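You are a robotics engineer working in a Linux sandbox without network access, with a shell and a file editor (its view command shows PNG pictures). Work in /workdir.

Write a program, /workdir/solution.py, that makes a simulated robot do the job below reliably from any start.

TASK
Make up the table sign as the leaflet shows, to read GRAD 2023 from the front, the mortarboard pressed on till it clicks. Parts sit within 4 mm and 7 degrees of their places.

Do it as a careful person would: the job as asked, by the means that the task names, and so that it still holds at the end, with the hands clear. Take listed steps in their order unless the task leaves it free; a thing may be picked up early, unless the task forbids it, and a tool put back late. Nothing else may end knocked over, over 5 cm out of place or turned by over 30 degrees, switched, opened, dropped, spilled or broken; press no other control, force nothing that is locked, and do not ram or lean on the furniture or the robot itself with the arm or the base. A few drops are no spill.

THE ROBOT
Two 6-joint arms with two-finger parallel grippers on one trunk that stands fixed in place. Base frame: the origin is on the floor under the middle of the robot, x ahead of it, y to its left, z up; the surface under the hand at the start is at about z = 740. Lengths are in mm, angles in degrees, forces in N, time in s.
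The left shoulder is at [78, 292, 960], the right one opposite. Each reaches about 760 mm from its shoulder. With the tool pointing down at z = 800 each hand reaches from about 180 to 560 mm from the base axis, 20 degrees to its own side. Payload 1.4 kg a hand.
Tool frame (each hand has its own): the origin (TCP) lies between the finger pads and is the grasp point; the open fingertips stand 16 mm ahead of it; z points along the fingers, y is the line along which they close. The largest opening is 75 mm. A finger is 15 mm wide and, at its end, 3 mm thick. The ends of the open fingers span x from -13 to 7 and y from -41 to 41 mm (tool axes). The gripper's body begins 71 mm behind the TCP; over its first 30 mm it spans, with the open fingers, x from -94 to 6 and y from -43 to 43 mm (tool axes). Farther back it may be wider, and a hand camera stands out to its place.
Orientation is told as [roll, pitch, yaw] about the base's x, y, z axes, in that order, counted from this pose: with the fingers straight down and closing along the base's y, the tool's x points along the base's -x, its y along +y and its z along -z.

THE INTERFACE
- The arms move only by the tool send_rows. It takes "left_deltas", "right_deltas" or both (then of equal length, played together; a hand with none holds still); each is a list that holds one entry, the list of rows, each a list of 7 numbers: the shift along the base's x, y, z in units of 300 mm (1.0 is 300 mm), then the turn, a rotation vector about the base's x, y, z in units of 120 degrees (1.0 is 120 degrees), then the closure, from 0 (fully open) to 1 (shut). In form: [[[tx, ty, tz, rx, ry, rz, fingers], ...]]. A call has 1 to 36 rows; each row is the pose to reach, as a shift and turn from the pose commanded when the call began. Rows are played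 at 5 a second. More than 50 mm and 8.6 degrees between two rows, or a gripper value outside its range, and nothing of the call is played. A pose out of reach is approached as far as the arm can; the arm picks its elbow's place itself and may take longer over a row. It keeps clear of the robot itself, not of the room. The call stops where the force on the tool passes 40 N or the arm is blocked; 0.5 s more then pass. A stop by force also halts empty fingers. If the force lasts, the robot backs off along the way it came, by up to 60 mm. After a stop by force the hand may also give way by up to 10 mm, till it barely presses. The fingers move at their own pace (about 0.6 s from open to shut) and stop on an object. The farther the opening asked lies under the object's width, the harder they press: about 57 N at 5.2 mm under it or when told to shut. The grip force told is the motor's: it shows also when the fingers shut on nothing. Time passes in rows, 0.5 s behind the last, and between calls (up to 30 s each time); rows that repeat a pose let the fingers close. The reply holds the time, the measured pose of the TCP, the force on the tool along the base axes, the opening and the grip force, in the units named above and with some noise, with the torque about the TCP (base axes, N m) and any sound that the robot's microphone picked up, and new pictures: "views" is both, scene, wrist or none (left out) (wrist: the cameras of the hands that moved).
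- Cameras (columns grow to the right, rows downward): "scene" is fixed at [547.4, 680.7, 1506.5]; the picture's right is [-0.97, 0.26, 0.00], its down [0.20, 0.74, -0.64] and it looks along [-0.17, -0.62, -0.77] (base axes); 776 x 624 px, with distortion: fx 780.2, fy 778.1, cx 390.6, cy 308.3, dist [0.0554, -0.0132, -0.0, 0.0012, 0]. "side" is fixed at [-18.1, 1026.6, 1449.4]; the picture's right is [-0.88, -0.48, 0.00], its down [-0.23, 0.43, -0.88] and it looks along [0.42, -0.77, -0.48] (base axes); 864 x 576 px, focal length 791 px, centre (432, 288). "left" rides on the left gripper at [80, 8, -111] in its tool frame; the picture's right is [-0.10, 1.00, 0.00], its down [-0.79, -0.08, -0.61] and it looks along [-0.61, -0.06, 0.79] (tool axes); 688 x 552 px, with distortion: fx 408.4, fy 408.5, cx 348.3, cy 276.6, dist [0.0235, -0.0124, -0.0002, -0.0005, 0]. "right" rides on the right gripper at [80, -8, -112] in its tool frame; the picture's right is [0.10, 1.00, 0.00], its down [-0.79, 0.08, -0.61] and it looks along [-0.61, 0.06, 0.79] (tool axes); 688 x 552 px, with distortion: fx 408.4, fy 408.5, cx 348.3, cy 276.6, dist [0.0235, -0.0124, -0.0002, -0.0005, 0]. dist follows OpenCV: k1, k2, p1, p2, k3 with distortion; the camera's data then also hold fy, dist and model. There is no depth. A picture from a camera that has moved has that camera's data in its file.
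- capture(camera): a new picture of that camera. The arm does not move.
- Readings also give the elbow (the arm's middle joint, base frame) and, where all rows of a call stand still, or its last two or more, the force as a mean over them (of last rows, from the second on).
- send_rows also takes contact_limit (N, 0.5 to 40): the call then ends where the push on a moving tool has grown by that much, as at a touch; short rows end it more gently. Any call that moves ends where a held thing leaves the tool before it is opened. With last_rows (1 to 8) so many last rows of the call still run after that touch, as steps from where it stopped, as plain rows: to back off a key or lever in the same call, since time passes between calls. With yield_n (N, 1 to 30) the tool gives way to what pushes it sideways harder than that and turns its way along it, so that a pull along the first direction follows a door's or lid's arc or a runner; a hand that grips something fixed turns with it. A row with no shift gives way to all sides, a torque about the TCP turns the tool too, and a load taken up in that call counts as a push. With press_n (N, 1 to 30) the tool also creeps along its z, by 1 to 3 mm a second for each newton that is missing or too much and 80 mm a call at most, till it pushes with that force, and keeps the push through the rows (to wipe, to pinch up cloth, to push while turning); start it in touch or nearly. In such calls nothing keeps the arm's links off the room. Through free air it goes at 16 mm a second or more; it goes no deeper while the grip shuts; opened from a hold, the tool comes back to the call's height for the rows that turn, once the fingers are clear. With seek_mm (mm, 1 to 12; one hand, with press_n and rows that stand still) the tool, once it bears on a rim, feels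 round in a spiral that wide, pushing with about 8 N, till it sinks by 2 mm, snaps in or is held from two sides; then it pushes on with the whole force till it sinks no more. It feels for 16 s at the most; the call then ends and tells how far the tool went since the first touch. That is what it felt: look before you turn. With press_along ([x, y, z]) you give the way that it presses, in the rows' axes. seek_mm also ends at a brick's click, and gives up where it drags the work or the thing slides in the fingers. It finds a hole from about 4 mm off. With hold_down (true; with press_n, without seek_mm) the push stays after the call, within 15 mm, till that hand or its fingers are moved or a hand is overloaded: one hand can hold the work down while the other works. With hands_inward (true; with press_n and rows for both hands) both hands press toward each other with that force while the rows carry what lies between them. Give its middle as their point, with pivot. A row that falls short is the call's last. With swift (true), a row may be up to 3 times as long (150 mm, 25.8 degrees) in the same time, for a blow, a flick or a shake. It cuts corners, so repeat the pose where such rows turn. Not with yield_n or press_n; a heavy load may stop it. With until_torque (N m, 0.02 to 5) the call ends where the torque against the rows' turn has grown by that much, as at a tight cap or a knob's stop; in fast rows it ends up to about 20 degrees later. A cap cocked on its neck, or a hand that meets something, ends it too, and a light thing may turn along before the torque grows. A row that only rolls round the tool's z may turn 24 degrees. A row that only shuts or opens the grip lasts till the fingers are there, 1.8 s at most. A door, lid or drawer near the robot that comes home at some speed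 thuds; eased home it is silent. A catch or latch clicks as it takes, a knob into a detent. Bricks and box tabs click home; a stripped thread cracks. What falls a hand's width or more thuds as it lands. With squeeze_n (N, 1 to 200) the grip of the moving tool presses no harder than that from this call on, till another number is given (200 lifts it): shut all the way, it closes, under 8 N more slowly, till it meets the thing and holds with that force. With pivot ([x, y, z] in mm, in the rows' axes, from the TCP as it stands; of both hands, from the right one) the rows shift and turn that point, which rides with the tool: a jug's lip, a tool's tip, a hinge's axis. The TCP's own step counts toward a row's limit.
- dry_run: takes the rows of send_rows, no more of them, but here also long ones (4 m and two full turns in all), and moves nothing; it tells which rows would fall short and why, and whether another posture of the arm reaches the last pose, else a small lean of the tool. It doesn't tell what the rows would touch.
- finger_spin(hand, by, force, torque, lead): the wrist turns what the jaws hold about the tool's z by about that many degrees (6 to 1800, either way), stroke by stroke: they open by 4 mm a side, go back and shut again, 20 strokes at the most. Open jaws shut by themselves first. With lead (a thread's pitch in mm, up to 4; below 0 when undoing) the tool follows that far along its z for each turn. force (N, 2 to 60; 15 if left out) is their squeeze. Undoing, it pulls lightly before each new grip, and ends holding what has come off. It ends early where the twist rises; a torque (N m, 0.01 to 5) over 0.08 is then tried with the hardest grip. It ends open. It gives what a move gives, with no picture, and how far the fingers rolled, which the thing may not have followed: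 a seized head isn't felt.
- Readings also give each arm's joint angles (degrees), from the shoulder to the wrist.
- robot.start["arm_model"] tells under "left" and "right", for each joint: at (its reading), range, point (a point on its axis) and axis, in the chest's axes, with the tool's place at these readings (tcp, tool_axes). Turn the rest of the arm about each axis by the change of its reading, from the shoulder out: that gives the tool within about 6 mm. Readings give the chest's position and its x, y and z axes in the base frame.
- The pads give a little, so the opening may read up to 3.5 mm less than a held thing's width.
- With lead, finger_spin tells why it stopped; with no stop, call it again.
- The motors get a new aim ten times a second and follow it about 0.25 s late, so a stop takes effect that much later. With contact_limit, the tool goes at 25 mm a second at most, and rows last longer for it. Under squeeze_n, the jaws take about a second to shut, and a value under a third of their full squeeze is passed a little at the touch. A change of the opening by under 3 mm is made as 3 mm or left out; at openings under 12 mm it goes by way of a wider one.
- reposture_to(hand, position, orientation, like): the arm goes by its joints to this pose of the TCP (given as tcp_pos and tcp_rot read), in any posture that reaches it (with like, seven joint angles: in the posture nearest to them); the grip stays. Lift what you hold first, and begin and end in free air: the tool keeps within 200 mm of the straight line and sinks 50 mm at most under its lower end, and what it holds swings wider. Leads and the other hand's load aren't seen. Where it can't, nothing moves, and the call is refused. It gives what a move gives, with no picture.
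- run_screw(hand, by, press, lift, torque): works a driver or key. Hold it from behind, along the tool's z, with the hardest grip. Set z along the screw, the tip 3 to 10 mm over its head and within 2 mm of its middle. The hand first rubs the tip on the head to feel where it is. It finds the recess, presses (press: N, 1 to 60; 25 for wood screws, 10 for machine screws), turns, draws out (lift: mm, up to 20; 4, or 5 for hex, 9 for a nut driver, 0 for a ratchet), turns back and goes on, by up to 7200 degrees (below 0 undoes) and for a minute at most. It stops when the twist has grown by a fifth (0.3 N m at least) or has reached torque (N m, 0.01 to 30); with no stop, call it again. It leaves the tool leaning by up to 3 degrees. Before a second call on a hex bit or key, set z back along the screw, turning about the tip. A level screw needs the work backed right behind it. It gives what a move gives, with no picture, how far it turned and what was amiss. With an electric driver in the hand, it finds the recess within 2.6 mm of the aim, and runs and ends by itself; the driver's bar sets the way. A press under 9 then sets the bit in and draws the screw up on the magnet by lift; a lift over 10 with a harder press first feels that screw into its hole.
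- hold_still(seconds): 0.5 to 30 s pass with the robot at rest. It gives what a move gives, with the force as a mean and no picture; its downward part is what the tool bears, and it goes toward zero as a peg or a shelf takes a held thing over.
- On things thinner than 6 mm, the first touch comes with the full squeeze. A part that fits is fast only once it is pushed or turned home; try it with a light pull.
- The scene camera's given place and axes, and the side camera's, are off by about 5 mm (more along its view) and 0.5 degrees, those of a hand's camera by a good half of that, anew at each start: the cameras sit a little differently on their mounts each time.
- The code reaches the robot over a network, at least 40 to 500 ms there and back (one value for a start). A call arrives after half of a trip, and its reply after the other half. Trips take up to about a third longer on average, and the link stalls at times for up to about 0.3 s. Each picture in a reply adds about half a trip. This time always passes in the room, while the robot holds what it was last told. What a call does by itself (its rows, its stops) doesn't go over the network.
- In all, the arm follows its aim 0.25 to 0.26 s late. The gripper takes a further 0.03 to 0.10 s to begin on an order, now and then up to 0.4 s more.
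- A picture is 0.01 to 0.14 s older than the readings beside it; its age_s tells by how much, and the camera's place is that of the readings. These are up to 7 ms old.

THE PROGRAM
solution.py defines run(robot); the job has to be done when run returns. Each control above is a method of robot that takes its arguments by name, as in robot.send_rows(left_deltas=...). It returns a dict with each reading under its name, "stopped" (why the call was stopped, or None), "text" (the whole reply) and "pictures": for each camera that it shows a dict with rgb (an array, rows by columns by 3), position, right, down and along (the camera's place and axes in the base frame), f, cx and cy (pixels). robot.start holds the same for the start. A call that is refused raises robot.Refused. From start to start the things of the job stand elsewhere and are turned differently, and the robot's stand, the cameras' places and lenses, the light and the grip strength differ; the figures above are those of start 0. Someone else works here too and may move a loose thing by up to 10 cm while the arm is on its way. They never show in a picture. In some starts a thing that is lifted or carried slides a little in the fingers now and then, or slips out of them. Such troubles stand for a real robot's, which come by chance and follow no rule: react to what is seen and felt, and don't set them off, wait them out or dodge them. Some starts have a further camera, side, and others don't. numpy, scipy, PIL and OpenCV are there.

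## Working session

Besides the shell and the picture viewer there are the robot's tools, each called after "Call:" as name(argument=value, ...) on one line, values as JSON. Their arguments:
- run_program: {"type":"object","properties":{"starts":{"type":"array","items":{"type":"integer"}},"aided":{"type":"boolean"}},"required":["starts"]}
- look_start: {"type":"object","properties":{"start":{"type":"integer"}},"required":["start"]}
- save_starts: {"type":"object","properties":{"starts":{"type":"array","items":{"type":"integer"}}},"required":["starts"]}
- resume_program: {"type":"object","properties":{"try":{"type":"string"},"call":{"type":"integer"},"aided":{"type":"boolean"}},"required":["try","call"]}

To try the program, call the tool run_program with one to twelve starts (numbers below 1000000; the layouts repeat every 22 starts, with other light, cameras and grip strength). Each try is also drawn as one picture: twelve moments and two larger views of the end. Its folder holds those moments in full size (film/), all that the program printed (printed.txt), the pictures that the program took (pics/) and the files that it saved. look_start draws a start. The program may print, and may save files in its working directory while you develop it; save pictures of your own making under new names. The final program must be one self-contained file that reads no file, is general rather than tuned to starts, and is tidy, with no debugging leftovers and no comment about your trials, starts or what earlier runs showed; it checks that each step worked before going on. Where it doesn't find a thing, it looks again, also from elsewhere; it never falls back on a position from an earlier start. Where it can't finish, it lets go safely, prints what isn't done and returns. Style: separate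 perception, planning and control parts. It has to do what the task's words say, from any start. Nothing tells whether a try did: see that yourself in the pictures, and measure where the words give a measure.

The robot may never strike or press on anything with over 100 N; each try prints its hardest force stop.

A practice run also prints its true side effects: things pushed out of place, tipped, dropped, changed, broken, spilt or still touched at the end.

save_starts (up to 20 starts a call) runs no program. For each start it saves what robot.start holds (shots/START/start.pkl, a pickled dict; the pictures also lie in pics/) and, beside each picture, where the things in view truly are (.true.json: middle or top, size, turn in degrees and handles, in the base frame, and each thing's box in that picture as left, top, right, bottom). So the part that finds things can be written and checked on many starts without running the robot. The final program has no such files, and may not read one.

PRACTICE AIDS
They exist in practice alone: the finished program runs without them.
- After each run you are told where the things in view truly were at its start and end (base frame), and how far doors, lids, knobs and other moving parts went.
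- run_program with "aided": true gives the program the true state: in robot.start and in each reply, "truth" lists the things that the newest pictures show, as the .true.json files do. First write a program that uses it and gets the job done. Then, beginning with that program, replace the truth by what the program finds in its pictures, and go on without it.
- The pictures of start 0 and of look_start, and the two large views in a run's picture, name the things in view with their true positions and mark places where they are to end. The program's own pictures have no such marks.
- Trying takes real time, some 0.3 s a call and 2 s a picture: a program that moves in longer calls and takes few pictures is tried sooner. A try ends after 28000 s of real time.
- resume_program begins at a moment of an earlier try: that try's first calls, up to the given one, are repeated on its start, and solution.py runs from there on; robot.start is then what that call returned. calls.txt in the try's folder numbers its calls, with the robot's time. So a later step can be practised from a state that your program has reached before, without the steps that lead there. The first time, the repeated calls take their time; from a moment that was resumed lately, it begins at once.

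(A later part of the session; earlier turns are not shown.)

```bash
cd /workdir; cat src/i_job.py
```

```text
# ======================================================================================
# The job
# ======================================================================================

MOST_SETBACKS, MOST_DOUBTS = 14, 3
SURVEY_SPOTS = ((520, 0), (500, 280), (330, 0), (650, 120), (330, 300), (640, 400))
# Where, beside its seat, a part is tried in turn till it goes in.
PROBES = ((0, 0), (0, 0), (0, 1.3), (0, -1.3), (1.5, 0), (-1.5, 0))
PRESS_FORCES = (10, 15, 20, 25, 30, 35)
# The joint readings at which a hand holds a part up for the other hand's camera.
SHOWING = np.array([15.0, 5.0, 95.0, 72.0, 90.0, 15.0])


class Job:
    def __init__(self, robot):
        self.start = robot.start
        self.world = World(robot.start)
        self.planner = Planner(self.world)
        self.rig = Rig(robot, self.world, self.planner)
        self.plinth, self.arms = self.world.plinth, self.world.arms
        self.grasp = None
        self.setbacks = 0
        self.finished = False

    def run(self):
        pictures = [self.world.develop(name, self.start["pictures"][name]) for name in CAMERAS]
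        self.world.find_leaflet(pictures)
        for picture in pictures:
            self.attempt(self.world.observe, picture)
        for hand in HANDS:
            self.attempt(self.seek_leaflet, hand, pictures)
        fewest, troubles, doubts = len(SEATS), 0, 0
        while not self.finished and self.setbacks < MOST_SETBACKS:
            if not self.attempt(self.advance):
                troubles, doubts = troubles + 1, doubts + 1
            self.setbacks += 1
            if len(self.steps_left()) < fewest:
                fewest, troubles, doubts, self.setbacks = len(self.steps_left()), 0, 0, 0
            self.planner.unrest = np.clip(2.0 * (troubles - 1), 0, 8)
            if doubts >= MOST_DOUBTS and not self.held() and self.attempt(self.start_afresh):
                doubts = 0
        if self.finished:
            print("The sign is made up.")
        else:
            self.give_up()

    @staticmethod
    def attempt(action, *arguments):
        """Tells whether an action went through; whatever goes wrong, the job goes on from there."""
        try:
            action(*arguments)
        except Exception as trouble:
            print(f"{type(trouble).__name__}: {trouble}")
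            return False
        return True

    def start_afresh(self):
        """Trouble that keeps coming may lie in what has been learnt, so that is learnt anew."""
        for hand in HANDS:
            self.rig.park(hand)
        self.world.start_afresh()

    def give_up(self):
        for hand in HANDS:
            part = self.world.held(hand)
            if part is not None and not self.attempt(self.lay_down, part, KINDS.index(part.kind)):
                self.attempt(self.let_go, part)
            self.attempt(self.rig.park, hand)
        print("Not in place:", ", ".join(KINDS[step] for step in self.steps_left()) or "unchecked")

    def held(self):
        return self.world.held("left") or self.world.held("right")

    def steps_left(self):
        return [step for step, kind in enumerate(KINDS)
                if self.world.occupant(step) is None or (kind == "cap" and not self.rig.clicked)]

    def parts_left(self):
        """The parts that aren't seated yet, by step. Of two alike, each goes to the far seat."""
        steps = self.steps_left()
        seated = [self.world.occupant(step) for step in range(len(SEATS)) if step not in steps]
        loose = [part for part in self.world.parts if part not in seated]
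        loose.sort(key=lambda part: -part.middle[1] if part.known else 0)
        parts = {}
        for step in sorted(steps, key=lambda step: (self.plinth.pose @ SEATS[step][1])[1, 3]):
            parts[step] = next(part for part in loose
                               if part.kind == KINDS[step] and part not in parts.values())
        return dict(sorted(parts.items()))

    def advance(self):
        """Does the next thing that is needed."""
        held = self.held()
        if held is None or not self.plinth.known:
            self.survey()
        parts = self.parts_left()
        if held is not None:
            steps = [step for step in parts if KINDS[step] == held.kind]
            if steps[0] == min(parts) and self.setbacks % 4 != 3:
                self.deliver(held, steps[0])
            else:
                self.lay_down(held, steps[0])
        elif not parts:
            self.finished = True
        elif not self.planner.seats_in_reach(parts, self.plinth.pose):
            self.move_plinth(parts)
        else:
            self.fetch(parts[min(parts)], min(parts))

    def fetch(self, part, step):
        if not part.known:
            raise Trouble(f"can't find the {part.kind}")
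        pick = self.planner.delivery(part, step)
        if pick is None:
            self.relocate(part, step)
        else:
            self.pick(part, pick)
            self.deliver(part, step)

    # ----- Looking

    def seek_leaflet(self, hand, pictures):
        """Adds a look at the back of the table to the pictures, if they don't show the leaflet."""
        if not self.world.leaflet.known and self.watch(hand, (700, 0, TABLE_Z + 110), 400, X):
            pictures.append(self.rig.picture(hand))
            self.world.find_leaflet(pictures)
            self.rig.park(hand)

    def survey(self):
        """Looks over the table from the parked hands, and from elsewhere for what is missing."""
        for hand in HANDS:
            self.rig.park(hand)
        self.rig.look(CAMERAS)
        for (x, y), hand in itertools.product(SURVEY_SPOTS, HANDS):
            if not all(thing.known for thing in self.world.things):
                self.glance(hand, (x, y * side_of(hand), TABLE_Z))
        for hand in HANDS:
            if not self.plinth.known:
                raise Trouble("can't find the plinth")
            if hand not in self.plinth.witnesses:
                self.glance(hand, self.plinth.middle)

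    def glance(self, hand, target):
        if not self.world.held(hand) and self.watch(hand, target, 330, thing=self.plinth):
            self.rig.look([hand, "scene"])
            self.rig.park(hand)

    def watch(self, hand, target, distance, facing=None, thing=None):
        """Brings a free hand's camera to bear on a point; gives the cameras that do."""
        viewpoints = self.planner.viewpoints(hand, np.array(target), distance, facing, thing)
        for q in itertools.islice(viewpoints, 3):
            if self.planner.route(hand, q, FULL_OPENING) is not None:
                self.rig.travel(hand, q, FULL_OPENING)
                return [hand]
        return []

    def watch_face(self, hand, part):
        return self.watch(hand, part.middle, 190, part.pose[:3, 1], part)

    def check(self, cameras, *things):
        """Looks at things that have to be in view for the work to go on."""
        seen = self.rig.look(cameras, things)
        for thing in things:
            if thing not in seen or not thing.known:
                raise Trouble(f"the {thing.kind} isn't where it should be")
            self.check_hold(thing)

    def check_hold(self, thing):
        if thing.in_hand and not is_near(inverse(thing.local), self.grasp.local, 7, 8):
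            raise Trouble(f"the {thing.kind} has slid in the fingers")

    # ----- Taking hold and letting go

    def come_down(self, thing, reach):
        """Brings a hand down on a thing, looking on the way."""
        rig, hand, grasp = self.rig, reach.hand, reach.grasp
        planned = thing.pose
        rig.travel(hand, self.arms[hand].angles(shift(z=HOVER) @ planned @ grasp.local),
                   grasp.opening)
        rig.look(["scene"])
        picture = rig.picture(hand)
        score = self.world.observe(picture, [thing]).get(thing, 0)
        if thing.known and score < SURE_FIT and thing.parent is None and thing is not self.plinth:
            score = self.world.confirm(picture, thing)
        if not score:
            self.world.lose(thing)
        if not self.planner.still_free(thing, planned, reach):
            raise Trouble(f"the {thing.kind} isn't where it was")
        rig.glide(hand, shift(z=20) @ thing.pose @ grasp.local)
        seen = rig.look([hand], [thing])
        if thing not in seen or not self.planner.still_free(thing, planned, reach):
            self.lift(hand)
            raise Trouble(f"the {thing.kind} isn't where it was")
        rig.settle(hand, shift(z=20) @ thing.pose @ grasp.local, 2.5)
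        rig.settle(hand, thing.pose @ grasp.local, 1.5)

    def close_on(self, thing, reach):
        self.come_down(thing, reach)
        self.grasp = reach.grasp
        if not self.rig.grip(reach.hand, reach.grasp.width):
            self.release(reach.hand)
            raise Trouble(f"the {reach.hand} hand missed the {thing.kind}")

    def lift(self, hand):
        self.rig.glide(hand, shift(z=HOVER) @ self.arms[hand].pose)

    def release(self, hand):
        self.rig.set_opening(hand, self.grasp.opening)
        self.lift(hand)

    def pick(self, part, reach):
        self.close_on(part, reach)
        self.world.attach(part, reach.hand, reach.grasp.local)
        self.lift(reach.hand)
        self.rig.look([reach.hand], [part])

    def held_grasp(self, part):
        return self.grasp._replace(local=inverse(part.local))

    def lay_down(self, part, step, slide=None):
        rig, hand = self.rig, part.parent.hand
        rig.park(other(hand))
        place = self.planner.resting_place(part, step, hand, self.held_grasp(part), slide)
        if place is None:
            raise Trouble(f"found no place for the {part.kind}")
        rig.travel(hand, self.arms[hand].angles(shift(z=HOVER) @ place.tool))
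        # A hand that is held up on the way down has met the table sooner than it thought.
        arrived = self.attempt(rig.settle, hand, place.tool, 2.0)
        self.world.put(part, None, place.pose, (4, 4, 0.15, 0.1, 0.1, 4))
        if not arrived:
            rig.ease_off(hand)
        self.release(hand)
        if part not in rig.look([hand], [part]):
            self.world.lose(part)

    def let_go(self, part):
        """Lowers a part straight down till it is just over what lies below, and opens the hand."""
        hand = part.parent.hand
        drop = self.planner.room_below(hand)
        self.rig.glide(hand, shift(z=-drop) @ self.arms[hand].pose)
        self.world.lose(part)
        self.release(hand)

    # ----- Making room

    def move_plinth(self, parts):
        slide = self.planner.slide(parts)
        if slide is None:
            raise Trouble("found no way to bring the plinth within reach")
        for step in slide.in_the_way:
            self.relocate(parts[step], step, slide)
        for hand in HANDS:
            self.rig.park(hand)
        rig, plinth, hand = self.rig, self.plinth, slide.reach.hand
        self.close_on(plinth, slide.reach)
        hold = inverse(plinth.pose) @ self.arms[hand].pose
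        rig.drag(hand, slide.goal @ hold)
        self.world.put(plinth, None, laid_flat(plinth.shape, self.arms[hand].pose @ inverse(hold)),
                       (6, 6, 0.15, 0.1, 0.1, 4))
        rig.glide(hand, plinth.pose @ hold)
        self.release(hand)
        rig.look([hand], [plinth])

    def relocate(self, part, step, slide=None):
        for hand in HANDS:
            self.rig.park(hand)
        if not part.known:
            raise Trouble(f"can't find the {part.kind}")
        pick = self.planner.relocation(part, step, slide)
        if pick is None:
            self.pull(part)
            raise Trouble(f"the {part.kind} had to be drawn into the open")
        self.pick(part, pick)
        self.lay_down(part, step, slide)

    def pull(self, part):
        pull = self.planner.pull(part)
        if pull is None:
            raise Trouble(f"found no way to move the {part.kind}")
        self.come_down(part, pull.reach)
        self.world.lose(part)
        part.handled = True
        self.rig.stroke(pull.reach.hand, pull.way)
        self.lift(pull.reach.hand)
        self.rig.set_opening(pull.reach.hand, FULL_OPENING)
        self.rig.look([pull.reach.hand])

    # ----- From the hand to the seat

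    def deliver(self, part, step):
        hand = part.parent.hand
        grasp = self.grasp = self.held_grasp(part)
        if not self.planner.can_seat(step, hand, grasp):
            handover = self.planner.handover(part, hand, grasp,
                                             self.planner.seatings(step, self.plinth.pose))
            if handover is None:
                return self.lay_down(part, step)
            self.hand_over(part, handover)
        self.seat(part, step)

    def hand_over(self, part, handover):
        rig, giver = self.rig, part.parent.hand
        taker, grasp = other(giver), handover.grasp
        rig.park(taker)
        rig.travel(giver, handover.q)
        rig.look([giver], [part])
        self.check_hold(part)
        self.stand_off(taker, part, grasp)
        if part in rig.look([taker], [part]):
            rig.look([giver], [part])
            self.check_hold(part)
        else:
            self.check(self.watch_face(taker, part) or [giver], part)
            self.stand_off(taker, part, grasp)
        rig.settle(taker, part.pose @ grasp.local @ shift(z=-28), 2.5)
        rig.look([taker], [part])
        self.check_hold(part)
        rig.settle(taker, part.pose @ grasp.local, 1.5)
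        if not rig.grip(taker, grasp.width):
            self.draw_back(taker, grasp.opening)
            raise Trouble(f"the {taker} hand missed the {part.kind}")
        self.world.attach(part, taker, grasp.local)
        opening, self.grasp = self.grasp.opening, grasp
        self.draw_back(giver, opening)
        rig.look([giver, taker], [part])

    def stand_off(self, hand, part, grasp):
        q = self.arms[hand].angles(part.pose @ grasp.local @ shift(z=-STAND_OFF))
        self.rig.set_opening(hand, grasp.opening)
        self.rig.travel(hand, q)

    def draw_back(self, hand, opening):
        self.rig.set_opening(hand, opening)
        self.rig.glide(hand, self.arms[hand].pose @ shift(z=-STAND_OFF))

    def over_seat(self, part, step, *offset):
        """The pose of the tool that holds a part so far from its seat."""
        return self.plinth.pose @ shift(*offset) @ SEATS[step][1] @ inverse(part.local)

    def is_in(self, part, step, height):
        """Whether a part is right over its seat, and by less than a height."""
        x, y, z = (inverse(self.plinth.pose @ SEATS[step][1]) @ part.pose)[:3, 3]
        return np.hypot(x, y) < 4 and z < height

    def hover(self, part, step):
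        """Brings a part over its seat, and gives the cameras that watch it there."""
        rig, hand = self.rig, part.parent.hand
        rig.park(other(hand))
        rig.travel(hand, self.arms[hand].angles(self.over_seat(part, step, 0, 0, HOVER - 10)))
        rig.look([hand], [self.plinth, part])
        if not self.plinth.known:
            raise Trouble("the plinth isn't where it was")
        return (self.watch_face(other(hand), part) or ["scene"]) + [hand]

    def show(self, part):
        """Holds a part up to the other hand's camera, to learn how it lies in the fingers."""
        hand = part.parent.hand
        self.rig.park(other(hand))
        self.rig.travel(hand, SHOWING)
        self.check(self.watch_face(other(hand), part) + [hand], part)

    def seat(self, part, step):
        """Sets a part in its seat, while the other hand's camera watches if it can."""
        rig, hand, plinth = self.rig, part.parent.hand, self.plinth
        cameras = self.hover(part, step)
        for count, probe in enumerate(PROBES):
            if part not in rig.look(cameras, [plinth, part]) or (count == 1 and "scene" in cameras):
                self.show(part)
                cameras = self.hover(part, step)
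                rig.look(cameras, [plinth, part])
            self.check_hold(part)
            if self.insert(part, step, probe):
                break
        else:
            self.lift(hand)
            raise Trouble(f"the {part.kind} didn't go into its seat")
        if part.kind == "cap":
            rig.press(hand, part.local[:3, 3], PRESS_FORCES)
        self.world.put(part, plinth, SEATS[step][1], IN_SEAT)
        self.release(hand)
        if rig.look(cameras, [plinth, part]).get(part, 0) < CLEAR_FIT:
            self.inspect(part)

    def inspect(self, part):
        """Looks at a seated part from elsewhere, and gives it up for lost if it isn't seen."""
        for hand in HANDS:
            self.rig.park(other(hand))
            if not part.known:
                return
            if part in self.rig.look(self.watch_face(hand, part), [self.plinth, part]):
                return
        self.world.lose(part)

    def insert(self, part, step, probe):
        """Lowers a part into its seat, and tells whether it went in; if not, lifts it off again."""
        rig, hand, foot = self.rig, part.parent.hand, part.local[:3, 3]
        mouth = PIN_TOP - POST_TOP if part.kind == "cap" else FOOT
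        if not (self.plinth.known
                and is_near(self.over_seat(part, step, 0, 0, mouth), self.arms[hand].pose, 60, 25)):
            raise Trouble("the plinth isn't where it was")
        rig.settle(hand, self.over_seat(part, step, 0, 0, mouth + 6), 2.0, foot, slack=1.5)
        rig.look([hand], [self.plinth, part])
        if not self.plinth.known:
            raise Trouble("the plinth isn't where it was")
        rig.settle(hand, self.over_seat(part, step, *probe, mouth + 3.5), 0.9, foot, slack=3)
        rig.glide(hand, self.over_seat(part, step, *probe, mouth - 9), GENTLE)
        if not self.is_in(part, step, mouth - 5):
            rig.wiggle(hand, foot)
        for _ in range(2):
            if self.is_in(part, step, mouth - 5):
                rig.glide(hand, self.over_seat(part, step, 0, 0, -1), GENTLE)
            if self.is_in(part, step, 5):
                return True
        rig.glide(hand, shift(z=12) @ self.arms[hand].pose)
        rig.glide(hand, self.over_seat(part, step, 0, 0, mouth + 8))
        return False


def run(robot):
    Job(robot).run()
```

```bash
cd /workdir; sed -n 338,362p src/e_world.py; cat src/d_vision.py
```

```text
        return painted[part.colour].mean() < 0.25

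    def _vagueness(self, picture, thing):
        """How far a thing may lie beside its place as the camera sees it."""
        covariance = self.filter.predict(thing, self.cameras[picture.camera])[1]
        return np.sqrt(covariance[0, 0] + covariance[1, 1])

    def _look_for(self, picture, thing, within):
        """How like a thing the picture is near its place, and where it shows the thing's middle."""
        back = inverse(self.cameras[picture.camera].pose)
        shape = self.whole(thing.kind)
        own = [one for one in self.things if thing in (one, one.parent)]
        patch = Patch(picture, apply(back @ thing.pose, shape.centre), shape.radius + within,
                      shape.grain, back[:3, 2], self._screens(picture, own))
        likeness, found = patch.match(shape, back @ thing.pose)
        return likeness, found - patch.centre, patch.axes[:, :2]

    def _is_gone(self, picture, thing):
        likeness, offset, _ = self._look_for(picture, thing, 10)
        return likeness < GOOD_LIKENESS - 0.1 or np.linalg.norm(offset) > 12

    def _narrowed(self, picture, thing, T, covariance):
        """A vague pose and its covariance, once the thing's look is matched in the picture."""
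        likeness, offset, axes = self._look_for(picture, thing, 45)
        if likeness < GOOD_LIKENESS:


# ======================================================================================
# Perception: fitting shapes to a picture
# ======================================================================================

# Brightness and yellowness of each paint against the table, in natural logarithms.
TONES = np.array([(0.05, 1.3), (0.5, 0.05), (-0.7, -0.55), (-0.8, 0.05)], np.float32)
SHADE = 0.5
FEWEST_SAMPLES = 25

# The score is the share of samples that lie on edges; weakest is that of the worst direction.
Fit = collections.namedtuple("Fit", "pose information gradient score weakest")
Outline = collections.namedtuple("Outline", "points tangents outward")


class Picture:
    """A camera's picture. Points that go with it are given in that camera's frame."""

    def __init__(self, camera, data):
        self.camera = camera
        self.rgb = np.asarray(data["rgb"])
        self.height, self.width = self.rgb.shape[:2]
        self.focal = np.array([data["f"], data.get("fy", data["f"])])
        self.centre = np.array([data["cx"], data["cy"]])
        self.lens = np.asarray(data.get("dist", np.zeros(5)), float)
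        u, _, vt = np.linalg.svd(np.c_[data["right"], data["down"], data["along"]])
        self.eye = pose(u @ vt, data["position"])
        self.screen = np.zeros((self.height, self.width), np.uint8)

    def gradients(self):
        """The structure tensor of the colours, against the brightness round about."""
        image = cv2.GaussianBlur(self.rgb.astype(np.float32), (0, 0), 0.7)
        dx, dy = (cv2.Scharr(image, -1, *axis, scale=1 / 32) for axis in ((1, 0), (0, 1)))
        mean = np.full((1, 3), 1 / 3, np.float32)
        level = (cv2.GaussianBlur(cv2.transform(image, mean), (0, 0), 4.0) + 30.0) ** 2
        products = (dx * dx, dx * dy, dy * dy)
        return np.dstack([cv2.transform(product, mean) / level for product in products])

    def tones(self):
        """Brightness and yellowness against the picture's greys, at halving resolutions."""
        image = self.rgb.astype(np.float32) + 12
        bright, yellow = np.log(image.mean(2)), 1.3 * np.log(image[..., 0] / image[..., 2])
        grey = (abs(yellow) < 0.3) & (bright > np.log(75)) & (self.screen == 0)
        levels = [np.dstack([tone - np.median(tone[grey] if grey.any() else tone)
                             for tone in (bright, yellow)])]
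        for _ in range(3):
            levels.append(cv2.pyrDown(levels[-1]))
        return levels

    def project(self, points):
        xy = points[..., :2] / np.maximum(points[..., 2:], 1.0)
        x, y = xy[..., 0], xy[..., 1]
        r2 = np.minimum(x * x + y * y, 2.0)
        k1, k2, p1, p2, k3 = self.lens
        radial = 1 + r2 * (k1 + r2 * (k2 + r2 * k3))
        bent = np.stack([x * radial + 2 * p1 * x * y + p2 * (r2 + 2 * x * x),
                         y * radial + p1 * (r2 + 2 * y * y) + 2 * p2 * x * y], -1)
        return bent * self.focal + self.centre

    def shows(self, points):
        """Which points lie in the picture and aren't screened by the camera's own gripper."""
        pixels = self.project(points)
        size = np.array([self.width, self.height])
        inside = (points[..., 2] > 30) & ((pixels > 3) & (pixels < size - 4)).all(-1)
        cells = np.where(inside[..., None], pixels, 0).astype(int)
        return inside & (self.screen[cells[..., 1], cells[..., 0]] == 0)

    def hide(self, hulls):
        for points in hulls:
            corners = np.round(self.project(points)).astype(np.int32)
            cv2.fillConvexPoly(self.screen, cv2.convexHull(corners), 1)
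        self.screen = cv2.dilate(self.screen, np.ones((7, 7), np.uint8))

    def tones_at(self, points, grain):
        """The tones at a 2-D array of points, smoothed to about that many mm."""
        pixels_per_grain = grain * self.focal[0] / max(np.median(points[..., 2]), 50.0)
        level = int(np.clip(np.log2(pixels_per_grain), 0, 3))
        return sample(self.tones[level], self.project(points) / 2 ** level)


def sample(image, pixels, method=cv2.INTER_LINEAR):
    return cv2.remap(image, pixels.astype(np.float32), None, method,
                     borderMode=cv2.BORDER_REPLICATE)


def hidden(points, bodies, margin):
    """Which points lie behind one of the bodies, given as shapes with their poses."""
    result = np.zeros(len(points), bool)
    for shape, T in bodies:
        back = inverse(T)
        starts = apply(back, points)
        length = np.linalg.norm(points, axis=1)
        rays = (back[:3, 3] - starts) / length[:, None]
        middle = ((shape.centre - starts) * rays).sum(1)
        miss = ((starts + middle[:, None] * rays - shape.centre) ** 2).sum(1)
        half = np.sqrt(np.maximum((shape.radius + 2) ** 2 - miss, 0))
        way, end = np.maximum(middle - half, 1.5), np.minimum(middle + half, length - 25)
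        live = np.flatnonzero((way < end) & ~result)
        for count in range(45):
            if not len(live):
                break
            gap = shape.distance(starts[live] + way[live, None] * rays[live]) - margin
            result[live[gap < 0]] = True
            way[live] += np.maximum(gap, 1.0 + 0.15 * count)
            live = live[(gap >= 0) & (way[live] < end[live])]
    return result


def along_lines(picture, lines, T, spacing):
    """Points spread over lines a few pixels apart, with the line that each lies on."""
    ends = picture.project(apply(T, lines))
    length = np.minimum(np.linalg.norm(ends[:, 1] - ends[:, 0], axis=1), 1200)
    counts = np.round(length / max(spacing, length.sum() / 2500)).astype(int)
    index = np.repeat(np.arange(len(lines)), counts)
    share = (np.arange(len(index)) - (np.cumsum(counts) - counts)[index] + 0.5) / counts[index]
    spans = lines[index, 1] - lines[index, 0]
    return lines[index, 0] + share[:, None] * spans, unit(spans), index


def visible_outline(picture, shape, T, screens):
    """Samples of those edges of a shape that the picture should show."""
    points, tangents, index = along_lines(picture, shape.edges[:, :6].reshape(-1, 2, 3), T, 3.0)
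    edges = shape.edges[index]
    first, second, kind, rounding = edges[:, 6:9], edges[:, 9:12], edges[:, 12], edges[:, 13:]
    view = unit(inverse(T)[:3, 3] - points)
    facing = np.stack([(first * view).sum(1), (second * view).sum(1)]) > 0
    inner, rim = facing.all(0), facing.any(0) & ~facing.all(0)
    keep = np.select([kind == FOLD, kind == SMOOTH], [inner, rim], inner | rim)
    keep &= picture.shows(apply(T, points))
    seen = apply(T, points[keep])
    keep[keep] = ~(hidden(seen, [(shape, T)], -0.3) | hidden(seen, screens, 1.5))

    bisector, outward = unit(first + second), unit(np.cross(tangents, view))
    outward *= np.sign((outward * bisector).sum(1, keepdims=True)) * rim[:, None]
    # The edges of a face that is seen edge on fall into one line, of which only the outermost show.
    crowded = shape.is_plate & keep & (abs(view[:, 1]) < 0.15) & (abs(tangents[:, 1]) < 0.5)
    beyond = (points + 0.3 * outward - 100 * view)[crowded]
    keep[crowded] = rim[crowded] & ~hidden(apply(T, beyond), [(shape, T)], 0.0)
    axis = (first + second) / np.maximum(1 + (first * second).sum(1, keepdims=True), 0.3)
    points = points + rounding * (np.where(rim[:, None], outward, bisector) - axis)
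    return Outline(points[keep], tangents[keep], outward[keep])


def project_outline(picture, outline, T):
    """The samples' pixels, their normals, and how far a step of the shape moves them that way."""
    points = apply(T, outline.points)
    pixels = picture.project(points)
    ahead = picture.project(points + 0.5 * outline.tangents @ T[:3, :3].T)
    normals = unit(ahead - pixels)[:, ::-1] * (1, -1)
    slope = np.c_[normals, -(normals * points[:, :2]).sum(1) / points[:, 2]]
    slope *= picture.focal[0] / points[:, 2:]
    return pixels, normals, np.c_[slope, np.cross(points - T[:3, 3], slope) * RAD]


def edge_strength(picture, pixels, normals, offsets):
    """The picture's gradient across and along each sample, at offsets along its normal."""
    tensor = sample(picture.gradients, pixels[:, None] + offsets[:, None] * normals[:, None],
                    cv2.INTER_CUBIC)
    nx, ny = normals[:, :1], normals[:, 1:]
    across = tensor[..., 0] * nx * nx + 2 * tensor[..., 1] * nx * ny + tensor[..., 2] * ny * ny
    along = tensor[..., 0] + tensor[..., 2] - across
    return np.sqrt(np.maximum(across, 0)), np.sqrt(np.maximum(along, 0))


def nearest_edges(picture, pixels, normals, window):
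    """For each sample, the offset of the likeliest edge within a window, and a weight for it."""
    offsets = np.arange(-window - 0.5, window + 0.51, 0.5)
    across, along = edge_strength(picture, pixels, normals, offsets)
    middle = across[:, 1:-1]
    peaks = ((middle > across[:, :-2]) & (middle >= across[:, 2:])
             & (middle > 2.5 * along[:, 1:-1]) & (middle > 0.012))
    merit = peaks * np.sqrt(middle) * np.exp(-0.5 * (offsets[1:-1] / (0.6 * window)) ** 2)
    best = merit.argmax(1) + 1
    before, peak, after = (across[np.arange(len(best)), best + i] for i in (-1, 0, 1))
    found = merit.max(1) > 0
    fine = 0.25 * (before - after) / np.minimum(before - 2 * peak + after, -1e-9)
    return np.where(found, offsets[best] + fine, 0), found * peak / (peak + 0.03)


def pixel_spread(picture, outline, T, covariance):
    """How many pixels the samples may lie off, as a standard deviation."""
    slopes = project_outline(picture, outline, T)[2]
    return np.sqrt(np.percentile(((slopes @ covariance) * slopes).sum(1), 90))


def rough_fit(picture, outline, T, covariance, random):
    """The pose, among many drawn round T, at which most samples fall on edges."""
    few = Outline(*(part[::len(part) // 150 + 1] for part in outline))
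    for _ in range(4):
        spread = pixel_spread(picture, few, T, covariance)
        if spread < 1.0:
            break
        window = int(min(3 * spread + 3, 60))
        pixels, normals, slopes = project_outline(picture, few, T)
        across, along = edge_strength(picture, pixels, normals, np.arange(-window, window + 1.0))
        merit = np.maximum(across - 1.5 * along, 0)
        blur = max(0.7, window / 16)
        merit = ndimage.gaussian_filter1d(
            ndimage.maximum_filter1d(merit / (merit + 0.03), int(1.5 * blur), axis=1), blur, axis=1)
        merit[:, [0, -1]] = merit.mean()
        mean, scatter = np.zeros(6), covariance
        for _ in range(5):
            steps = mean + random.standard_normal((1200, 6)) @ np.linalg.cholesky(scatter).T
            cells = np.clip(np.round(steps @ slopes.T) + window, 0, 2 * window).astype(int)
            best = steps[np.argsort(-merit[np.arange(len(merit)), cells].sum(1))[:30]]
            mean, scatter = best.mean(0), 1.3 * np.cov(best.T) + 1e-4 * covariance
        T, covariance = nudged(T, best[0]), covariance / 9
    return T


def fine_fit(picture, outline, T, prior, covariance):
    """The least-squares fit of the samples to the picture's edges, near a prior pose."""
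    stiffness = np.zeros((7, 7))
    stiffness[:6, :6], stiffness[6, 6] = np.linalg.inv(covariance), 1 / 0.25 ** 2
    noise = 0.25 ** 2 * max(1.0, len(outline.points) / 40)
    for window in (3.0, 2.0, 2.0, 1.5, 1.5):
        pixels, normals, slopes = project_outline(picture, outline, T)
        swell = np.sign((slopes[:, :3] * (outline.outward @ T[:3, :3].T)).sum(1))
        slopes = np.c_[slopes, swell]
        offsets, weights = nearest_edges(picture, pixels, normals, window)
        weights = weights / (1 + (offsets / (0.35 * window)) ** 2) / noise
        information = slopes.T @ (slopes * weights[:, None])
        gradient = slopes.T @ (offsets * weights)
        step = np.linalg.solve(information + stiffness,
                               gradient + stiffness @ np.r_[difference(prior, T), 0])
        T = nudged(T, step[:6])
    met = (weights > 0) & (abs(offsets - slopes @ step) < 0.8)
    shares = np.linalg.solve(normals.T @ normals + np.eye(2), normals[met].T @ normals[met])
    gradient = gradient - information[:, :6] @ step[:6]
    share = information[:6, 6] / (information[6, 6] + stiffness[6, 6])
    return Fit(T, information[:6, :6] - np.outer(share, information[6, :6]),
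               gradient[:6] - share * gradient[6], met.mean(), np.linalg.eigvals(shares).real.min())


def fit_shape(picture, shape, T, covariance, screens, random):
    """The best fit of a shape near a pose, or None where too little of it is in view."""
    outline = visible_outline(picture, shape, T, screens)
    if len(outline.points) < FEWEST_SAMPLES:
        return None
    start = rough_fit(picture, outline, T, covariance, random)
    if pixel_spread(picture, outline, T, np.diag(difference(start, T) ** 2)) > 2:
        outline = visible_outline(picture, shape, start, screens)
        if len(outline.points) < FEWEST_SAMPLES:
            return None
    return fine_fit(picture, outline, start, T, covariance)


def fit_fingers(picture, opening, T, covariance, random):
    points, tangents, _ = along_lines(picture, finger_outline(picture.camera, opening), T, 4.0)
    keep = picture.shows(apply(T, points))
    outline = Outline(points[keep], tangents[keep], 0 * points[keep])
    fits = [fine_fit(picture, outline, rough_fit(picture, outline, T, covariance, random), T,
                     covariance) for _ in range(3)]
    return max(fits, key=lambda fit: fit.score)


class Patch:
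    """The picture round a point, seen straight on at a fixed scale, to match shapes against."""

    def __init__(self, picture, centre, radius, grain, up, screens):
        along = unit(centre)
        right = unit(np.cross(Y, along))
        self.axes = np.c_[right, np.cross(along, right), along]
        self.centre, self.grain, self.up = centre, grain, up
        self.half = int(radius / grain) + 5
        ticks = np.arange(-self.half, self.half + 1) * grain
        points = centre + np.stack(np.meshgrid(ticks, ticks), -1) @ self.axes[:, :2].T
        self.shown = picture.shows(points)
        self.shown[self.shown] = ~hidden(points[self.shown], screens, 1.0)
        self.tones = picture.tones_at(points, grain)
        if self.shown.any():
            plain = self.shown & (abs(self.tones) < 0.35).all(-1)
            self.tones[~self.shown] = np.median(self.tones[plain if plain.any() else self.shown], 0)

    def draw(self, shape, turned):
        """The shape as it would look here, and the pixel of its middle."""
        points, normals = shape.surface
        R = self.axes.T @ turned[:3, :3]
        depth = np.linalg.norm(self.centre)
        placed = (points - shape.centre) @ R.T + depth * Z
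        front = np.flatnonzero(((normals @ R.T) * placed).sum(1) < 0)
        front = front[np.argsort(-placed[front, 2])]
        cells = np.round(placed[front, :2] * depth / placed[front, 2:] / self.grain).astype(int)
        cells = np.clip(cells, 4 - self.half, self.half - 4)
        middle = 3 - cells.min(0)
        cells += middle
        tones = TONES[shape.paints[front]]
        tones[:, 0] -= SHADE * (1 - np.clip(normals[front] @ turned[:3, :3].T @ self.up, 0, 1))
        drawing = np.zeros((*(cells.max(0)[::-1] + 4), 2), np.float32)
        drawing[cells[:, 1], cells[:, 0]] = tones
        return cv2.GaussianBlur(drawing, (0, 0), 0.6), middle

    def match(self, shape, turned):
        """How like the shape the patch is at best, and the shape's middle there."""
        drawing, middle = self.draw(shape, turned)
        likeness = cv2.matchTemplate(self.tones, drawing, cv2.TM_CCOEFF_NORMED)
        _, best, _, corner = cv2.minMaxLoc(likeness)
        return best, self.centre + self.axes[:, :2] @ (corner + middle - self.half) * self.grain
```

```bash
cd /workdir; cat src/g_plans.py
```

```text
# ======================================================================================
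# Planning: the moves of the job
# ======================================================================================

HOVER = 55.0
LEAST_ROOM = 4.0
LEAST_GAP = 1.5
STAND_OFF = 50.0
DROP = 2.0
FIRM_PUSH = 25.0

Reach = collections.namedtuple("Reach", "merit hand grasp")
Handover = collections.namedtuple("Handover", "merit q grasp")
Place = collections.namedtuple("Place", "merit pose tool leads_on")
Pull = collections.namedtuple("Pull", "merit reach way")
Slide = collections.namedtuple("Slide", "merit reach goal in_the_way")


def best_first(options):
    return sorted(options, key=lambda option: -option.merit)


def nominal_room(hand, tools):
    return joint_room(joint_angles(hand, tools))


def room_to_come_down(hand, tools):
    return np.minimum(nominal_room(hand, tools), nominal_room(hand, shift(z=HOVER) @ tools))


def reach_merits(room, cost):
    return np.where(room > LEAST_ROOM, np.minimum(room, 20) - cost, -np.inf)


def sign_at(T, steps):
    """The bodies of the plinth at a pose, with the parts of so many steps in their seats."""
    return [(shape_of("plinth"), T)] + [(shape_of(kind), T @ seat) for kind, seat in SEATS[:steps]]


def sweep(start, goal):
    """The poses through which a thing passes as it slides to a goal."""
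    distance, angle = apart(goal, start)
    shares = np.linspace(0, 1, int(max(distance / 20, angle / 6)) + 2)
    return np.array([between(start, goal, share) for share in shares])


def grasp_gaps(bodies, T, grasps):
    """The clearance of each grasp on a thing at T, as the hand comes down on it."""
    gaps = np.zeros(len(grasps))
    for opening in {grasp.opening for grasp in grasps}:
        which = [i for i, grasp in enumerate(grasps) if grasp.opening == opening]
        tools = np.array([shift(z=z) @ T @ grasps[i].local for i in which for z in (0, 18, 45)])
        gaps[which] = gripper_gaps(bodies, tools, opening).reshape(-1, 3).min(1)
    return gaps


@functools.lru_cache(None)
def free_seating_grasps(step):
    """The seating grasps for a step that keep clear of the sign as it stands by then."""
    kind, seat = SEATS[step]
    grasps = seating_grasps(kind)
    gaps = grasp_gaps(sign_at(np.eye(4), step), seat, grasps)
    return [grasp for grasp, gap in zip(grasps, gaps) if gap > 3]


@functools.lru_cache(None)
def meeting_poses(hand):
    """Easy poses of a tool in the room between the arms, with their joint readings."""
    random = np.random.default_rng(1)
    tools = np.tile(np.eye(4), (80000, 1, 1))
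    tools[:, :3, :3] = Rotation.from_quat(random.standard_normal((len(tools), 4))).as_matrix()
    tools[:, :3, 3] = random.uniform((260, -300, 820), (580, 300, 980), (len(tools), 3))
    qs = joint_angles(hand, tools)
    easy = (joint_room(qs) > 12) & (tools[:, 2, 2] < 0.1)
    return tools[easy], qs[easy]


class Planner:
    """Chooses grasps, handovers, places and viewpoints for the world as it is believed to be."""

    def __init__(self, world):
        self.world, self.arms, self.random = world, world.arms, np.random.default_rng(2)
        # How much chance is mixed into the merits, so that what keeps failing is tried another way.
        self.unrest = 0.0

    def _shaken(self, merits):
        return self.random.normal(merits, self.unrest)

    def load(self, hand):
        part = self.world.held(hand)
        return part and Load(part.shape, part.local)

    def space(self, hand, opening):
        """The room that a hand has now. Till the plinth is found, it may stand anywhere."""
        bodies = (self.world.bodies([self.world.held(hand)])
                  + swollen(self.arms[other(hand)].bodies(), ARM_BERTH))
        if not self.world.plinth.known:
            top = TABLE_Z + self.world.whole("plinth").high[2]
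            bodies.append(block((*TABLE_AREA[0], 0), (*TABLE_AREA[1], top)))
        return Space(self.arms[hand], bodies, opening, self.load(hand))

    def route(self, hand, q, opening):
        if not joint_room(q) > 0:
            return None
        return self.space(hand, opening).route(q, self.random)

    def room_below(self, hand):
        """How far a hand can go straight down with what it holds."""
        arm, drops = self.arms[hand], np.arange(0, 400, 2.0)
        qs = arm.angles(np.array([shift(z=-drop) @ arm.pose for drop in drops]))
        free = joint_room(qs) > 0
        space = Space(arm, self.world.bodies([self.world.held(hand)]), arm.opening, self.load(hand))
        free[free] = space.gaps(qs[free]) > DROP
        return drops[max(free.argmin() - 1, 0)]

    # ----- Grasps

    def reaches(self, shape, T, grasps, bodies, hands=HANDS, leeway=0.0):
        """The ways, best first, in which a hand can come down on a thing at T among some bodies."""
        tools = T @ np.array([grasp.local for grasp in grasps])
        found = []
        for hand in hands:
            arm = self.arms[hand]
            low, high = (arm.angles(shift(z=z) @ tools) for z in (0, HOVER))
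            room = np.minimum(joint_room(low), joint_room(high)) + leeway
            easy = room > LEAST_ROOM
            if easy.any():
                gaps = np.minimum(*(link_gaps(bodies, arm.frames(q[easy])) for q in (low, high)))
                room[easy] = np.minimum(room[easy], LEAST_ROOM + gaps + leeway)
            found += [Reach(merit, hand, grasp) for grasp, merit
                      in zip(grasps, reach_merits(room, [grasp.cost for grasp in grasps]))
                      if merit > -np.inf]
        gaps = grasp_gaps([(shape, T)] + FIXTURES, T, [reach.grasp for reach in found])
        found = [reach for reach, gap in zip(found, gaps) if gap > LEAST_GAP]
        gaps = grasp_gaps(bodies, T, [reach.grasp for reach in found])
        return best_first(reach._replace(merit=self._shaken(reach.merit + min(gap, 10)))
                          for reach, gap in zip(found, gaps) if gap > LEAST_GAP)

    def picks(self, part):
        return self.reaches(part.shape, part.pose, picking_grasps(part.kind),
                            self.world.bodies([part]))

    def still_free(self, thing, planned, reach):
        """Whether a reach that was planned for a thing at one pose does for it as it lies now."""
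        return (thing.known and is_near(thing.pose, planned, 25, 15)
                and bool(self.reaches(thing.shape, thing.pose, [reach.grasp],
                                      self.world.bodies([thing]), [reach.hand], leeway=2.5)))

    def can_seat(self, step, hand, grasp):
        """Whether a hand can set the part that it holds in its seat without a new grasp."""
        closing = X if KINDS[step] == "cap" else Y
        return (abs(grasp.local[:3, 1] @ closing) > 0.9
                and bool(self.seatings(step, self.world.plinth.pose, [grasp], [hand])))

    def seatings(self, step, plinth, grasps=None, hands=HANDS):
        """The ways to set the part of a step in its seat, with the plinth at a pose."""
        kind, seat = SEATS[step]
        bodies = sign_at(plinth, step) + self.world.bodies(self.world.things)
        found = self.reaches(shape_of(kind), plinth @ seat, grasps or free_seating_grasps(step),
                             bodies, hands)
        return [reach for reach in found if kind != "cap" or self._can_press(reach, plinth @ seat)]

    def _can_press(self, reach, T):
        """Whether the aim that presses a part at T home keeps to the joints' range and off the
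        robot's body."""
        hand, grasp = reach.hand, reach.grasp
        q = self.arms[hand].angles(T @ grasp.local)
        q = q + joint_leads(hand, q, inverse(grasp.local)[:3, 3], -FIRM_PUSH * Z)
        return (joint_room(q) > 0
                and gripper_gaps(FIXTURES[1:], tool_pose(hand, q[None]), grasp.width)[0] > -8)

    @staticmethod
    def deliveries(kind, picks, seatings):
        """The picks, best first, that lead to a seating at once or by way of the other hand."""
        found = []
        for pick in picks:
            direct = [seating.merit + 10 for seating in seatings
                      if seating.hand == pick.hand and seating.grasp is pick.grasp]
            far_from_top = (pick.grasp.local[2, 2] > 0.3 if kind == "cap" else
                            apply(pick.grasp.local, 9 * Z)[2] < 2 * FOOT)
            passed = [seating.merit for seating in seatings
                      if seating.hand != pick.hand and far_from_top]
            if direct + passed:
                found.append(pick._replace(merit=pick.merit + max(direct + passed)))
        return best_first(found)

    def delivery(self, part, step):
        """The best pick from which a part gets to its seat, or None."""
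        seatings = self.seatings(step, self.world.plinth.pose)
        found = []
        for pick in self.deliveries(part.kind, self.picks(part), seatings)[:16]:
            if any(s.hand == pick.hand and s.grasp is pick.grasp for s in seatings):
                return pick
            handover = self.handover(part, pick.hand, pick.grasp, seatings)
            if handover is not None:
                found.append(pick._replace(merit=pick.merit + handover.merit))
            if len(found) == 5:
                break
        return max(found, key=lambda pick: pick.merit, default=None)

    # ----- Passing a part from hand to hand

    def handover(self, part, giver, held, seatings):
        """The best way for the other hand to take a part over with a seating grasp, or None."""
        taker = other(giver)
        bodies = self.world.bodies([part])
        tools, qs = meeting_poses(giver)
        poses = tools @ inverse(held.local)
        middles = apply(poses, part.shape.centre[None])
        below = middles * (1, 1, 0) + (TABLE_Z + 20) * Z
        large = self.world.bodies(self.world.parts) + FIXTURES[1:]
        safety = 0.2 * gaps_to(large, below, 40.0) - 0.04 * (middles[:, 0, 2] - TABLE_Z)
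        found = []
        for seating in [seating for seating in seatings if seating.hand == taker][:5]:
            grasp = seating.grasp
            way_in = np.array([grasp.local @ shift(z=-back) for back in (0, 15, 30, STAND_OFF)])
            if gripper_gaps([(gripper_shape(held.opening), held.local)], way_in,
                            grasp.opening).min() < 8:
                continue
            taking = joint_angles(taker, poses @ grasp.local)
            room = np.minimum(joint_room(qs), joint_room(taking))
            travel = abs(qs - PARKED).sum(1) + abs(np.nan_to_num(taking) - PARKED).sum(1)
            merits = self._shaken(np.minimum(room, 25) + safety - 0.01 * travel + seating.merit)
            order = np.argsort(-np.where(room > 10, merits, -np.inf))[:min(60, np.sum(room > 10))]
            for chunk in np.array_split(order, 4) if len(order) >= 4 else ():
                i = next((i for i in chunk[self._can_meet(
                    giver, tools[chunk], held, poses[chunk] @ grasp.local, grasp, bodies)]), None)
                if i is not None:
                    found.append(Handover(merits[i], self.arms[giver].angles(tools[i]), grasp))
                    break
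        return max(found, key=lambda handover: handover.merit, default=None)

    def _can_meet(self, giver, giving, held, taking, grasp, bodies):
        """Which pairs of tool poses leave both hands room to come and go."""
        free = np.ones(len(giving), bool)
        for hand, tools, opening in ((giver, giving, held.opening),
                                     (other(giver), taking, grasp.opening)):
            parked = swollen(self.arms[other(hand)].bodies(PARKED), ARM_BERTH + 10)
            space = Space(self.arms[hand], bodies + parked, opening)
            for back in (0, STAND_OFF):
                qs = self.arms[hand].angles(tools @ shift(z=-back))
                free &= joint_room(qs) > 6
                if free.any():
                    free[free] = space.gaps(qs[free]) > 25
        return free

    # ----- Setting a part down in a better place

    def resting_place(self, part, step, hand, grasp, slide=None):
        """The best place to lay a part that is held with this grasp, or None.

        If it can't be laid flat, it is set down at a tilt and left to settle.
        """
        for tilt in (0, 20, -20, 40, -40, 60, -60):
            as_if = grasp._replace(local=grasp.local @ shift(z=9) @ rot_y(tilt) @ shift(z=-9))
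            place = self._flat_place(part, step, hand, as_if, slide)
            if place is not None:
                lowest = apply(place.tool @ inverse(grasp.local), part.shape.hull)[:, 2].min()
                return place._replace(merit=place.merit - abs(tilt),
                                      tool=shift(z=max(TABLE_Z - lowest, 0) + DROP) @ place.tool)
        return None

    def _flat_place(self, part, step, hand, grasp, slide):
        plinth = self.world.plinth.pose
        way = sweep(plinth, slide.goal) if slide else [plinth]
        loose = self.world.bodies([part, self.world.plinth])
        taken = loose + [(self.world.plinth.shape, T) for T in way] + FIXTURES[1:]
        spots = lattice((250, -450, 0), (610, 450, 0), 30)
        free = gaps_to(taken, spots[:, None] + (TABLE_Z + 8) * Z, part.shape.radius)
        spots, free = spots[free > 12], free[free > 12]
        turns = np.array([part.shape.resting(rot_z(angle) @ rest) for rest in part.shape.rests
                          if (rest @ grasp.local)[2, 2] < -0.5 for angle in range(0, 360, 20)])
        if not len(turns):
            return None
        poses = np.tile(turns, (len(spots), 1, 1))
        poses[:, :3, 3] += np.repeat(spots, len(turns), axis=0)
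        room = room_to_come_down(hand, poses @ grasp.local)
        merits = (reach_merits(room - 4, 0) + 0.2 * np.repeat(np.minimum(free, 40), len(turns))
                  - 0.01 * np.linalg.norm(poses[:, :3, 3] - part.pose[:3, 3], axis=1)
                  - 0.5 * apply(poses, part.shape.centre[None])[:, 0, 2] + 0.5 * TABLE_Z)
        poses, merits = poses[merits > -np.inf], merits[merits > -np.inf]
        if not len(poses):
            return None

        seatings = self.seatings(step, way[-1])
        grasps = [g for g in picking_grasps(part.kind) if (turns @ g.local)[:, 2, 2].min() < -0.6]
        onward = self.deliveries(part.kind, [Reach(-g.cost, h, g) for g in grasps for h in HANDS],
                                 seatings)
        stopover = -100 - 0.1 * np.linalg.norm(poses[:, :2, 3] - (350, 0), axis=1)
        merits = merits + np.max([stopover] + [pick.merit + reach_merits(
            nominal_room(pick.hand, poses @ pick.grasp.local) - 4, 0) for pick in onward[:40]], 0)
        order = np.argsort(-merits)
        fallback = None
        for i in np.r_[order[:10], order[10:600:10]]:
            if self.reaches(part.shape, shift(z=DROP) @ poses[i], [grasp],
                            self.world.bodies([part]), [hand]):
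                picks = self.reaches(part.shape, poses[i], grasps, loose + sign_at(way[-1], step))
                place = Place(merits[i], poses[i], poses[i] @ grasp.local,
                              bool(self.deliveries(part.kind, picks, seatings)))
                if place.leads_on:
                    return place
                fallback = fallback or place
        return fallback

    def relocation(self, part, step, slide=None):
        """The best pick for laying a part in a better place, or None."""
        picks = self.picks(part)
        found = []
        for pick in picks[:3] + picks[3::max(len(picks) // 12, 1)]:
            place = self.resting_place(part, step, pick.hand, pick.grasp, slide)
            if place is not None:
                found.append(pick._replace(merit=pick.merit + place.merit + 100 * place.leads_on))
            if sum(pick.merit > 100 for pick in found) == 3:
                break
        return max(found, key=lambda pick: pick.merit, default=None)

    def pull(self, part):
        """The best way to draw a part that no hand can take into the open, or None."""
        bodies, grasps = self.world.bodies([part]), touches(part.shape, part.pose)
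        found = []
        for reach in self.reaches(part.shape, part.pose, grasps, bodies)[:5]:
            arm = self.arms[reach.hand]
            for length, angle in itertools.product((40, 70, 100), range(0, 360, 20)):
                way = apply(rot_z(angle), length * X)
                poses = sweep(part.pose, shift(*way) @ part.pose)
                gaps = gaps_to(bodies + FIXTURES[1:], apply(poses, part.shape.hull))
                qs = arm.angles(poses @ reach.grasp.local)
                if (gaps.min() > min(gaps[0] - 1, 10) and joint_room(qs).min() > LEAST_ROOM
                        and Space(arm, bodies, 0).gaps(qs).min() > 0):
                    far = np.linalg.norm(poses[-1, :2, 3] - (400, 220 * side_of(reach.hand)))
                    merit = reach.merit + 0.5 * min(gaps[-1], 40) - 0.15 * far
                    found.append(Pull(merit, reach, way))
        return max(found, key=lambda pull: pull.merit, default=None)

    # ----- Sliding the plinth to where the hands reach all its seats

    @staticmethod
    def seat_merits(poses, step):
        """How well each hand reaches a step's seat, for a stack of poses of the plinth."""
        merits = {hand: np.full(len(poses), -np.inf) for hand in HANDS}
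        for grasp in free_seating_grasps(step):
            tools = poses @ SEATS[step][1] @ grasp.local
            cramped = tools[:, 0, 3] < 340
            cramped[cramped] = gripper_gaps(FIXTURES[1:], tools[cramped], grasp.opening) < 12
            for hand in HANDS:
                room = room_to_come_down(hand, tools) - 3 - 90 * cramped
                merits[hand] = np.maximum(merits[hand], reach_merits(room, 2 * grasp.cost))
        return merits

    def seats_in_reach(self, steps, plinth, spare=0.0):
        return all(max(self.seat_merits(plinth[None], step).values()) > spare
                   and self.seatings(step, plinth) for step in steps)

    def slide(self, parts):
        """The best move of the plinth, given the parts that are left by step, or None."""
        plinth, leaflet = self.world.plinth, self.world.bodies(self.world.things)
        now = plinth.pose
        places = lattice((330, -100, -60), (470, 100, 60), 20)
        goals = rot_z(places[:, 2] + heading(now[:, 0]))
        goals[:, :3, 3] = np.c_[places[:, :2], np.full(len(places), now[2, 3])]
        distances = np.linalg.norm(goals[:, :3, 3] - now[:3, 3], axis=1)
        merits = -0.02 * distances - 0.06 * abs(places[:, 2])
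        merits -= 100 * (gaps_to(FIXTURES[1:] + leaflet, apply(goals, plinth.shape.hull)) < 30)
        picks = {step: self.reaches(part.shape, part.pose, picking_grasps(part.kind), leaflet)
                 for step, part in parts.items() if part.known}
        for step in parts:
            by_hand = self.seat_merits(goals, step)
            either = np.maximum(*by_hand.values())
            takers = {other(pick.hand) for pick in picks.get(step, ()) if pick.merit > 15}
            merits = merits + 0.4 * np.max([either - 12] + [by_hand[hand] for hand in takers], 0)

        reaches = self.reaches(plinth.shape, now, sliding_grasps(), self.world.bodies([plinth]))
        holds = [merit + reach_merits(nominal_room(hand, goals @ grasp.local) - 4, 0)
                 for merit, hand, grasp in reaches]
        holds = np.reshape(holds, (-1, len(goals)))
        merits += 0.3 * (holds.max(0, initial=-np.inf) - 45)
        bother = {step: 4 if self.picks(parts[step]) else 40 for step in picks}
        best = Slide(-np.inf, None, None, None)
        for i in np.argsort(-merits)[:min(np.sum(merits > -50), 150)]:
            way, reach = sweep(now, goals[i]), reaches[holds[:, i].argmax()]
            if merits[i] > best.merit and self._can_slide(reach, way):
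                in_the_way = [step for step in picks
                              if self._in_the_way(parts[step], step, picks[step], way)]
                merit = merits[i] - sum(bother[step] for step in in_the_way)
                if merit > best.merit and self.seats_in_reach(parts, goals[i], 3):
                    best = Slide(merit, reach, goals[i], in_the_way)
        return best if best.reach else None

    def _can_slide(self, reach, way):
        plinth, arm = self.world.plinth, self.arms[reach.hand]
        fixed = self.world.bodies(self.world.things)
        gaps = gaps_to(fixed + FIXTURES[1:], apply(way, plinth.shape.hull))
        qs = arm.angles(way @ reach.grasp.local)
        return (gaps.min() > min(gaps[0] - 1, 25) and joint_room(qs).min() > LEAST_ROOM
                and Space(arm, fixed, reach.grasp.opening).gaps(qs).min() > 25)

    def _in_the_way(self, part, step, picks, way):
        """Whether the plinth would run into a part, or the sign would hem it in."""
        gaps = gaps_to([(self.world.plinth.shape, np.eye(4))],
                       apply(inverse(way) @ part.pose, part.shape.hull))
        grasps = [pick.grasp for pick in picks[:12]]
        return (gaps.min() < min(gaps[0] - 1, 20)
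                or not np.any(grasp_gaps(sign_at(way[-1], step), part.pose, grasps) > 8))

    # ----- Viewpoints

    def viewpoints(self, hand, target, distance, facing=None, watched=None):
        """Joint readings, best first, from which a hand's camera sees a point well.

        With facing, the point lies on a flat thing with that normal, to be seen from either side.
        """
        arm, count = self.arms[hand], 6000
        mount = self.world.cameras[hand].local
        yaw, pitch, roll = self.random.uniform((-150, -30, -50), (150, 65, 50), (count, 3)).T
        tools = rot_z(yaw) @ rot_y(-pitch) @ rot_x(roll) @ DOWN
        spots = self.random.uniform((-0.3, -0.4, 1), (0.3, -0.18, 1), (count, 3))
        depths = self.random.uniform(0.9, 1.9, count)
        spots = apply(mount, spots * distance * depths[:, None])
        tools[:, :3, 3] = target - (tools[:, :3, :3] @ spots[..., None])[..., 0]
        eyes = apply(tools, mount[None, :3, 3])[:, 0]
        sights = unit(eyes - target)
        qs = joint_angles(hand, tools)
        merits = (reach_merits(joint_room(qs) - 4, 12 * depths)
                  - 0.02 * abs(np.nan_to_num(qs) - arm.q).sum(1))
        if facing is None:
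            merits += 20 * np.minimum(sights[:, 2], 0.85)
        else:
            merits += 50 * np.minimum(abs(sights @ facing), 0.7) - 20 * abs(sights[:, 2] - 0.5)
            merits[abs(sights @ facing) < 0.35] = -np.inf
        merits[tools[:, 2, 3] < TABLE_Z + 80] = -np.inf
        order = np.argsort(-merits)[:np.sum(merits > -np.inf)]
        screens = self.world.bodies([watched]) + self.arms[other(hand)].bodies()
        lines = target + np.linspace(0.15, 0.9, 16)[:, None] * (eyes[order] - target)[:, None]
        order = order[gaps_to(screens, lines) > 10]
        space = self.space(hand, FULL_OPENING)
        for first in range(0, len(order), 50):
            qs = arm.angles(tools[order[first:first + 50]])
            qs = qs[joint_room(qs) > LEAST_ROOM]
            yield from qs[space.gaps(qs) > 32] if len(qs) else ()
```

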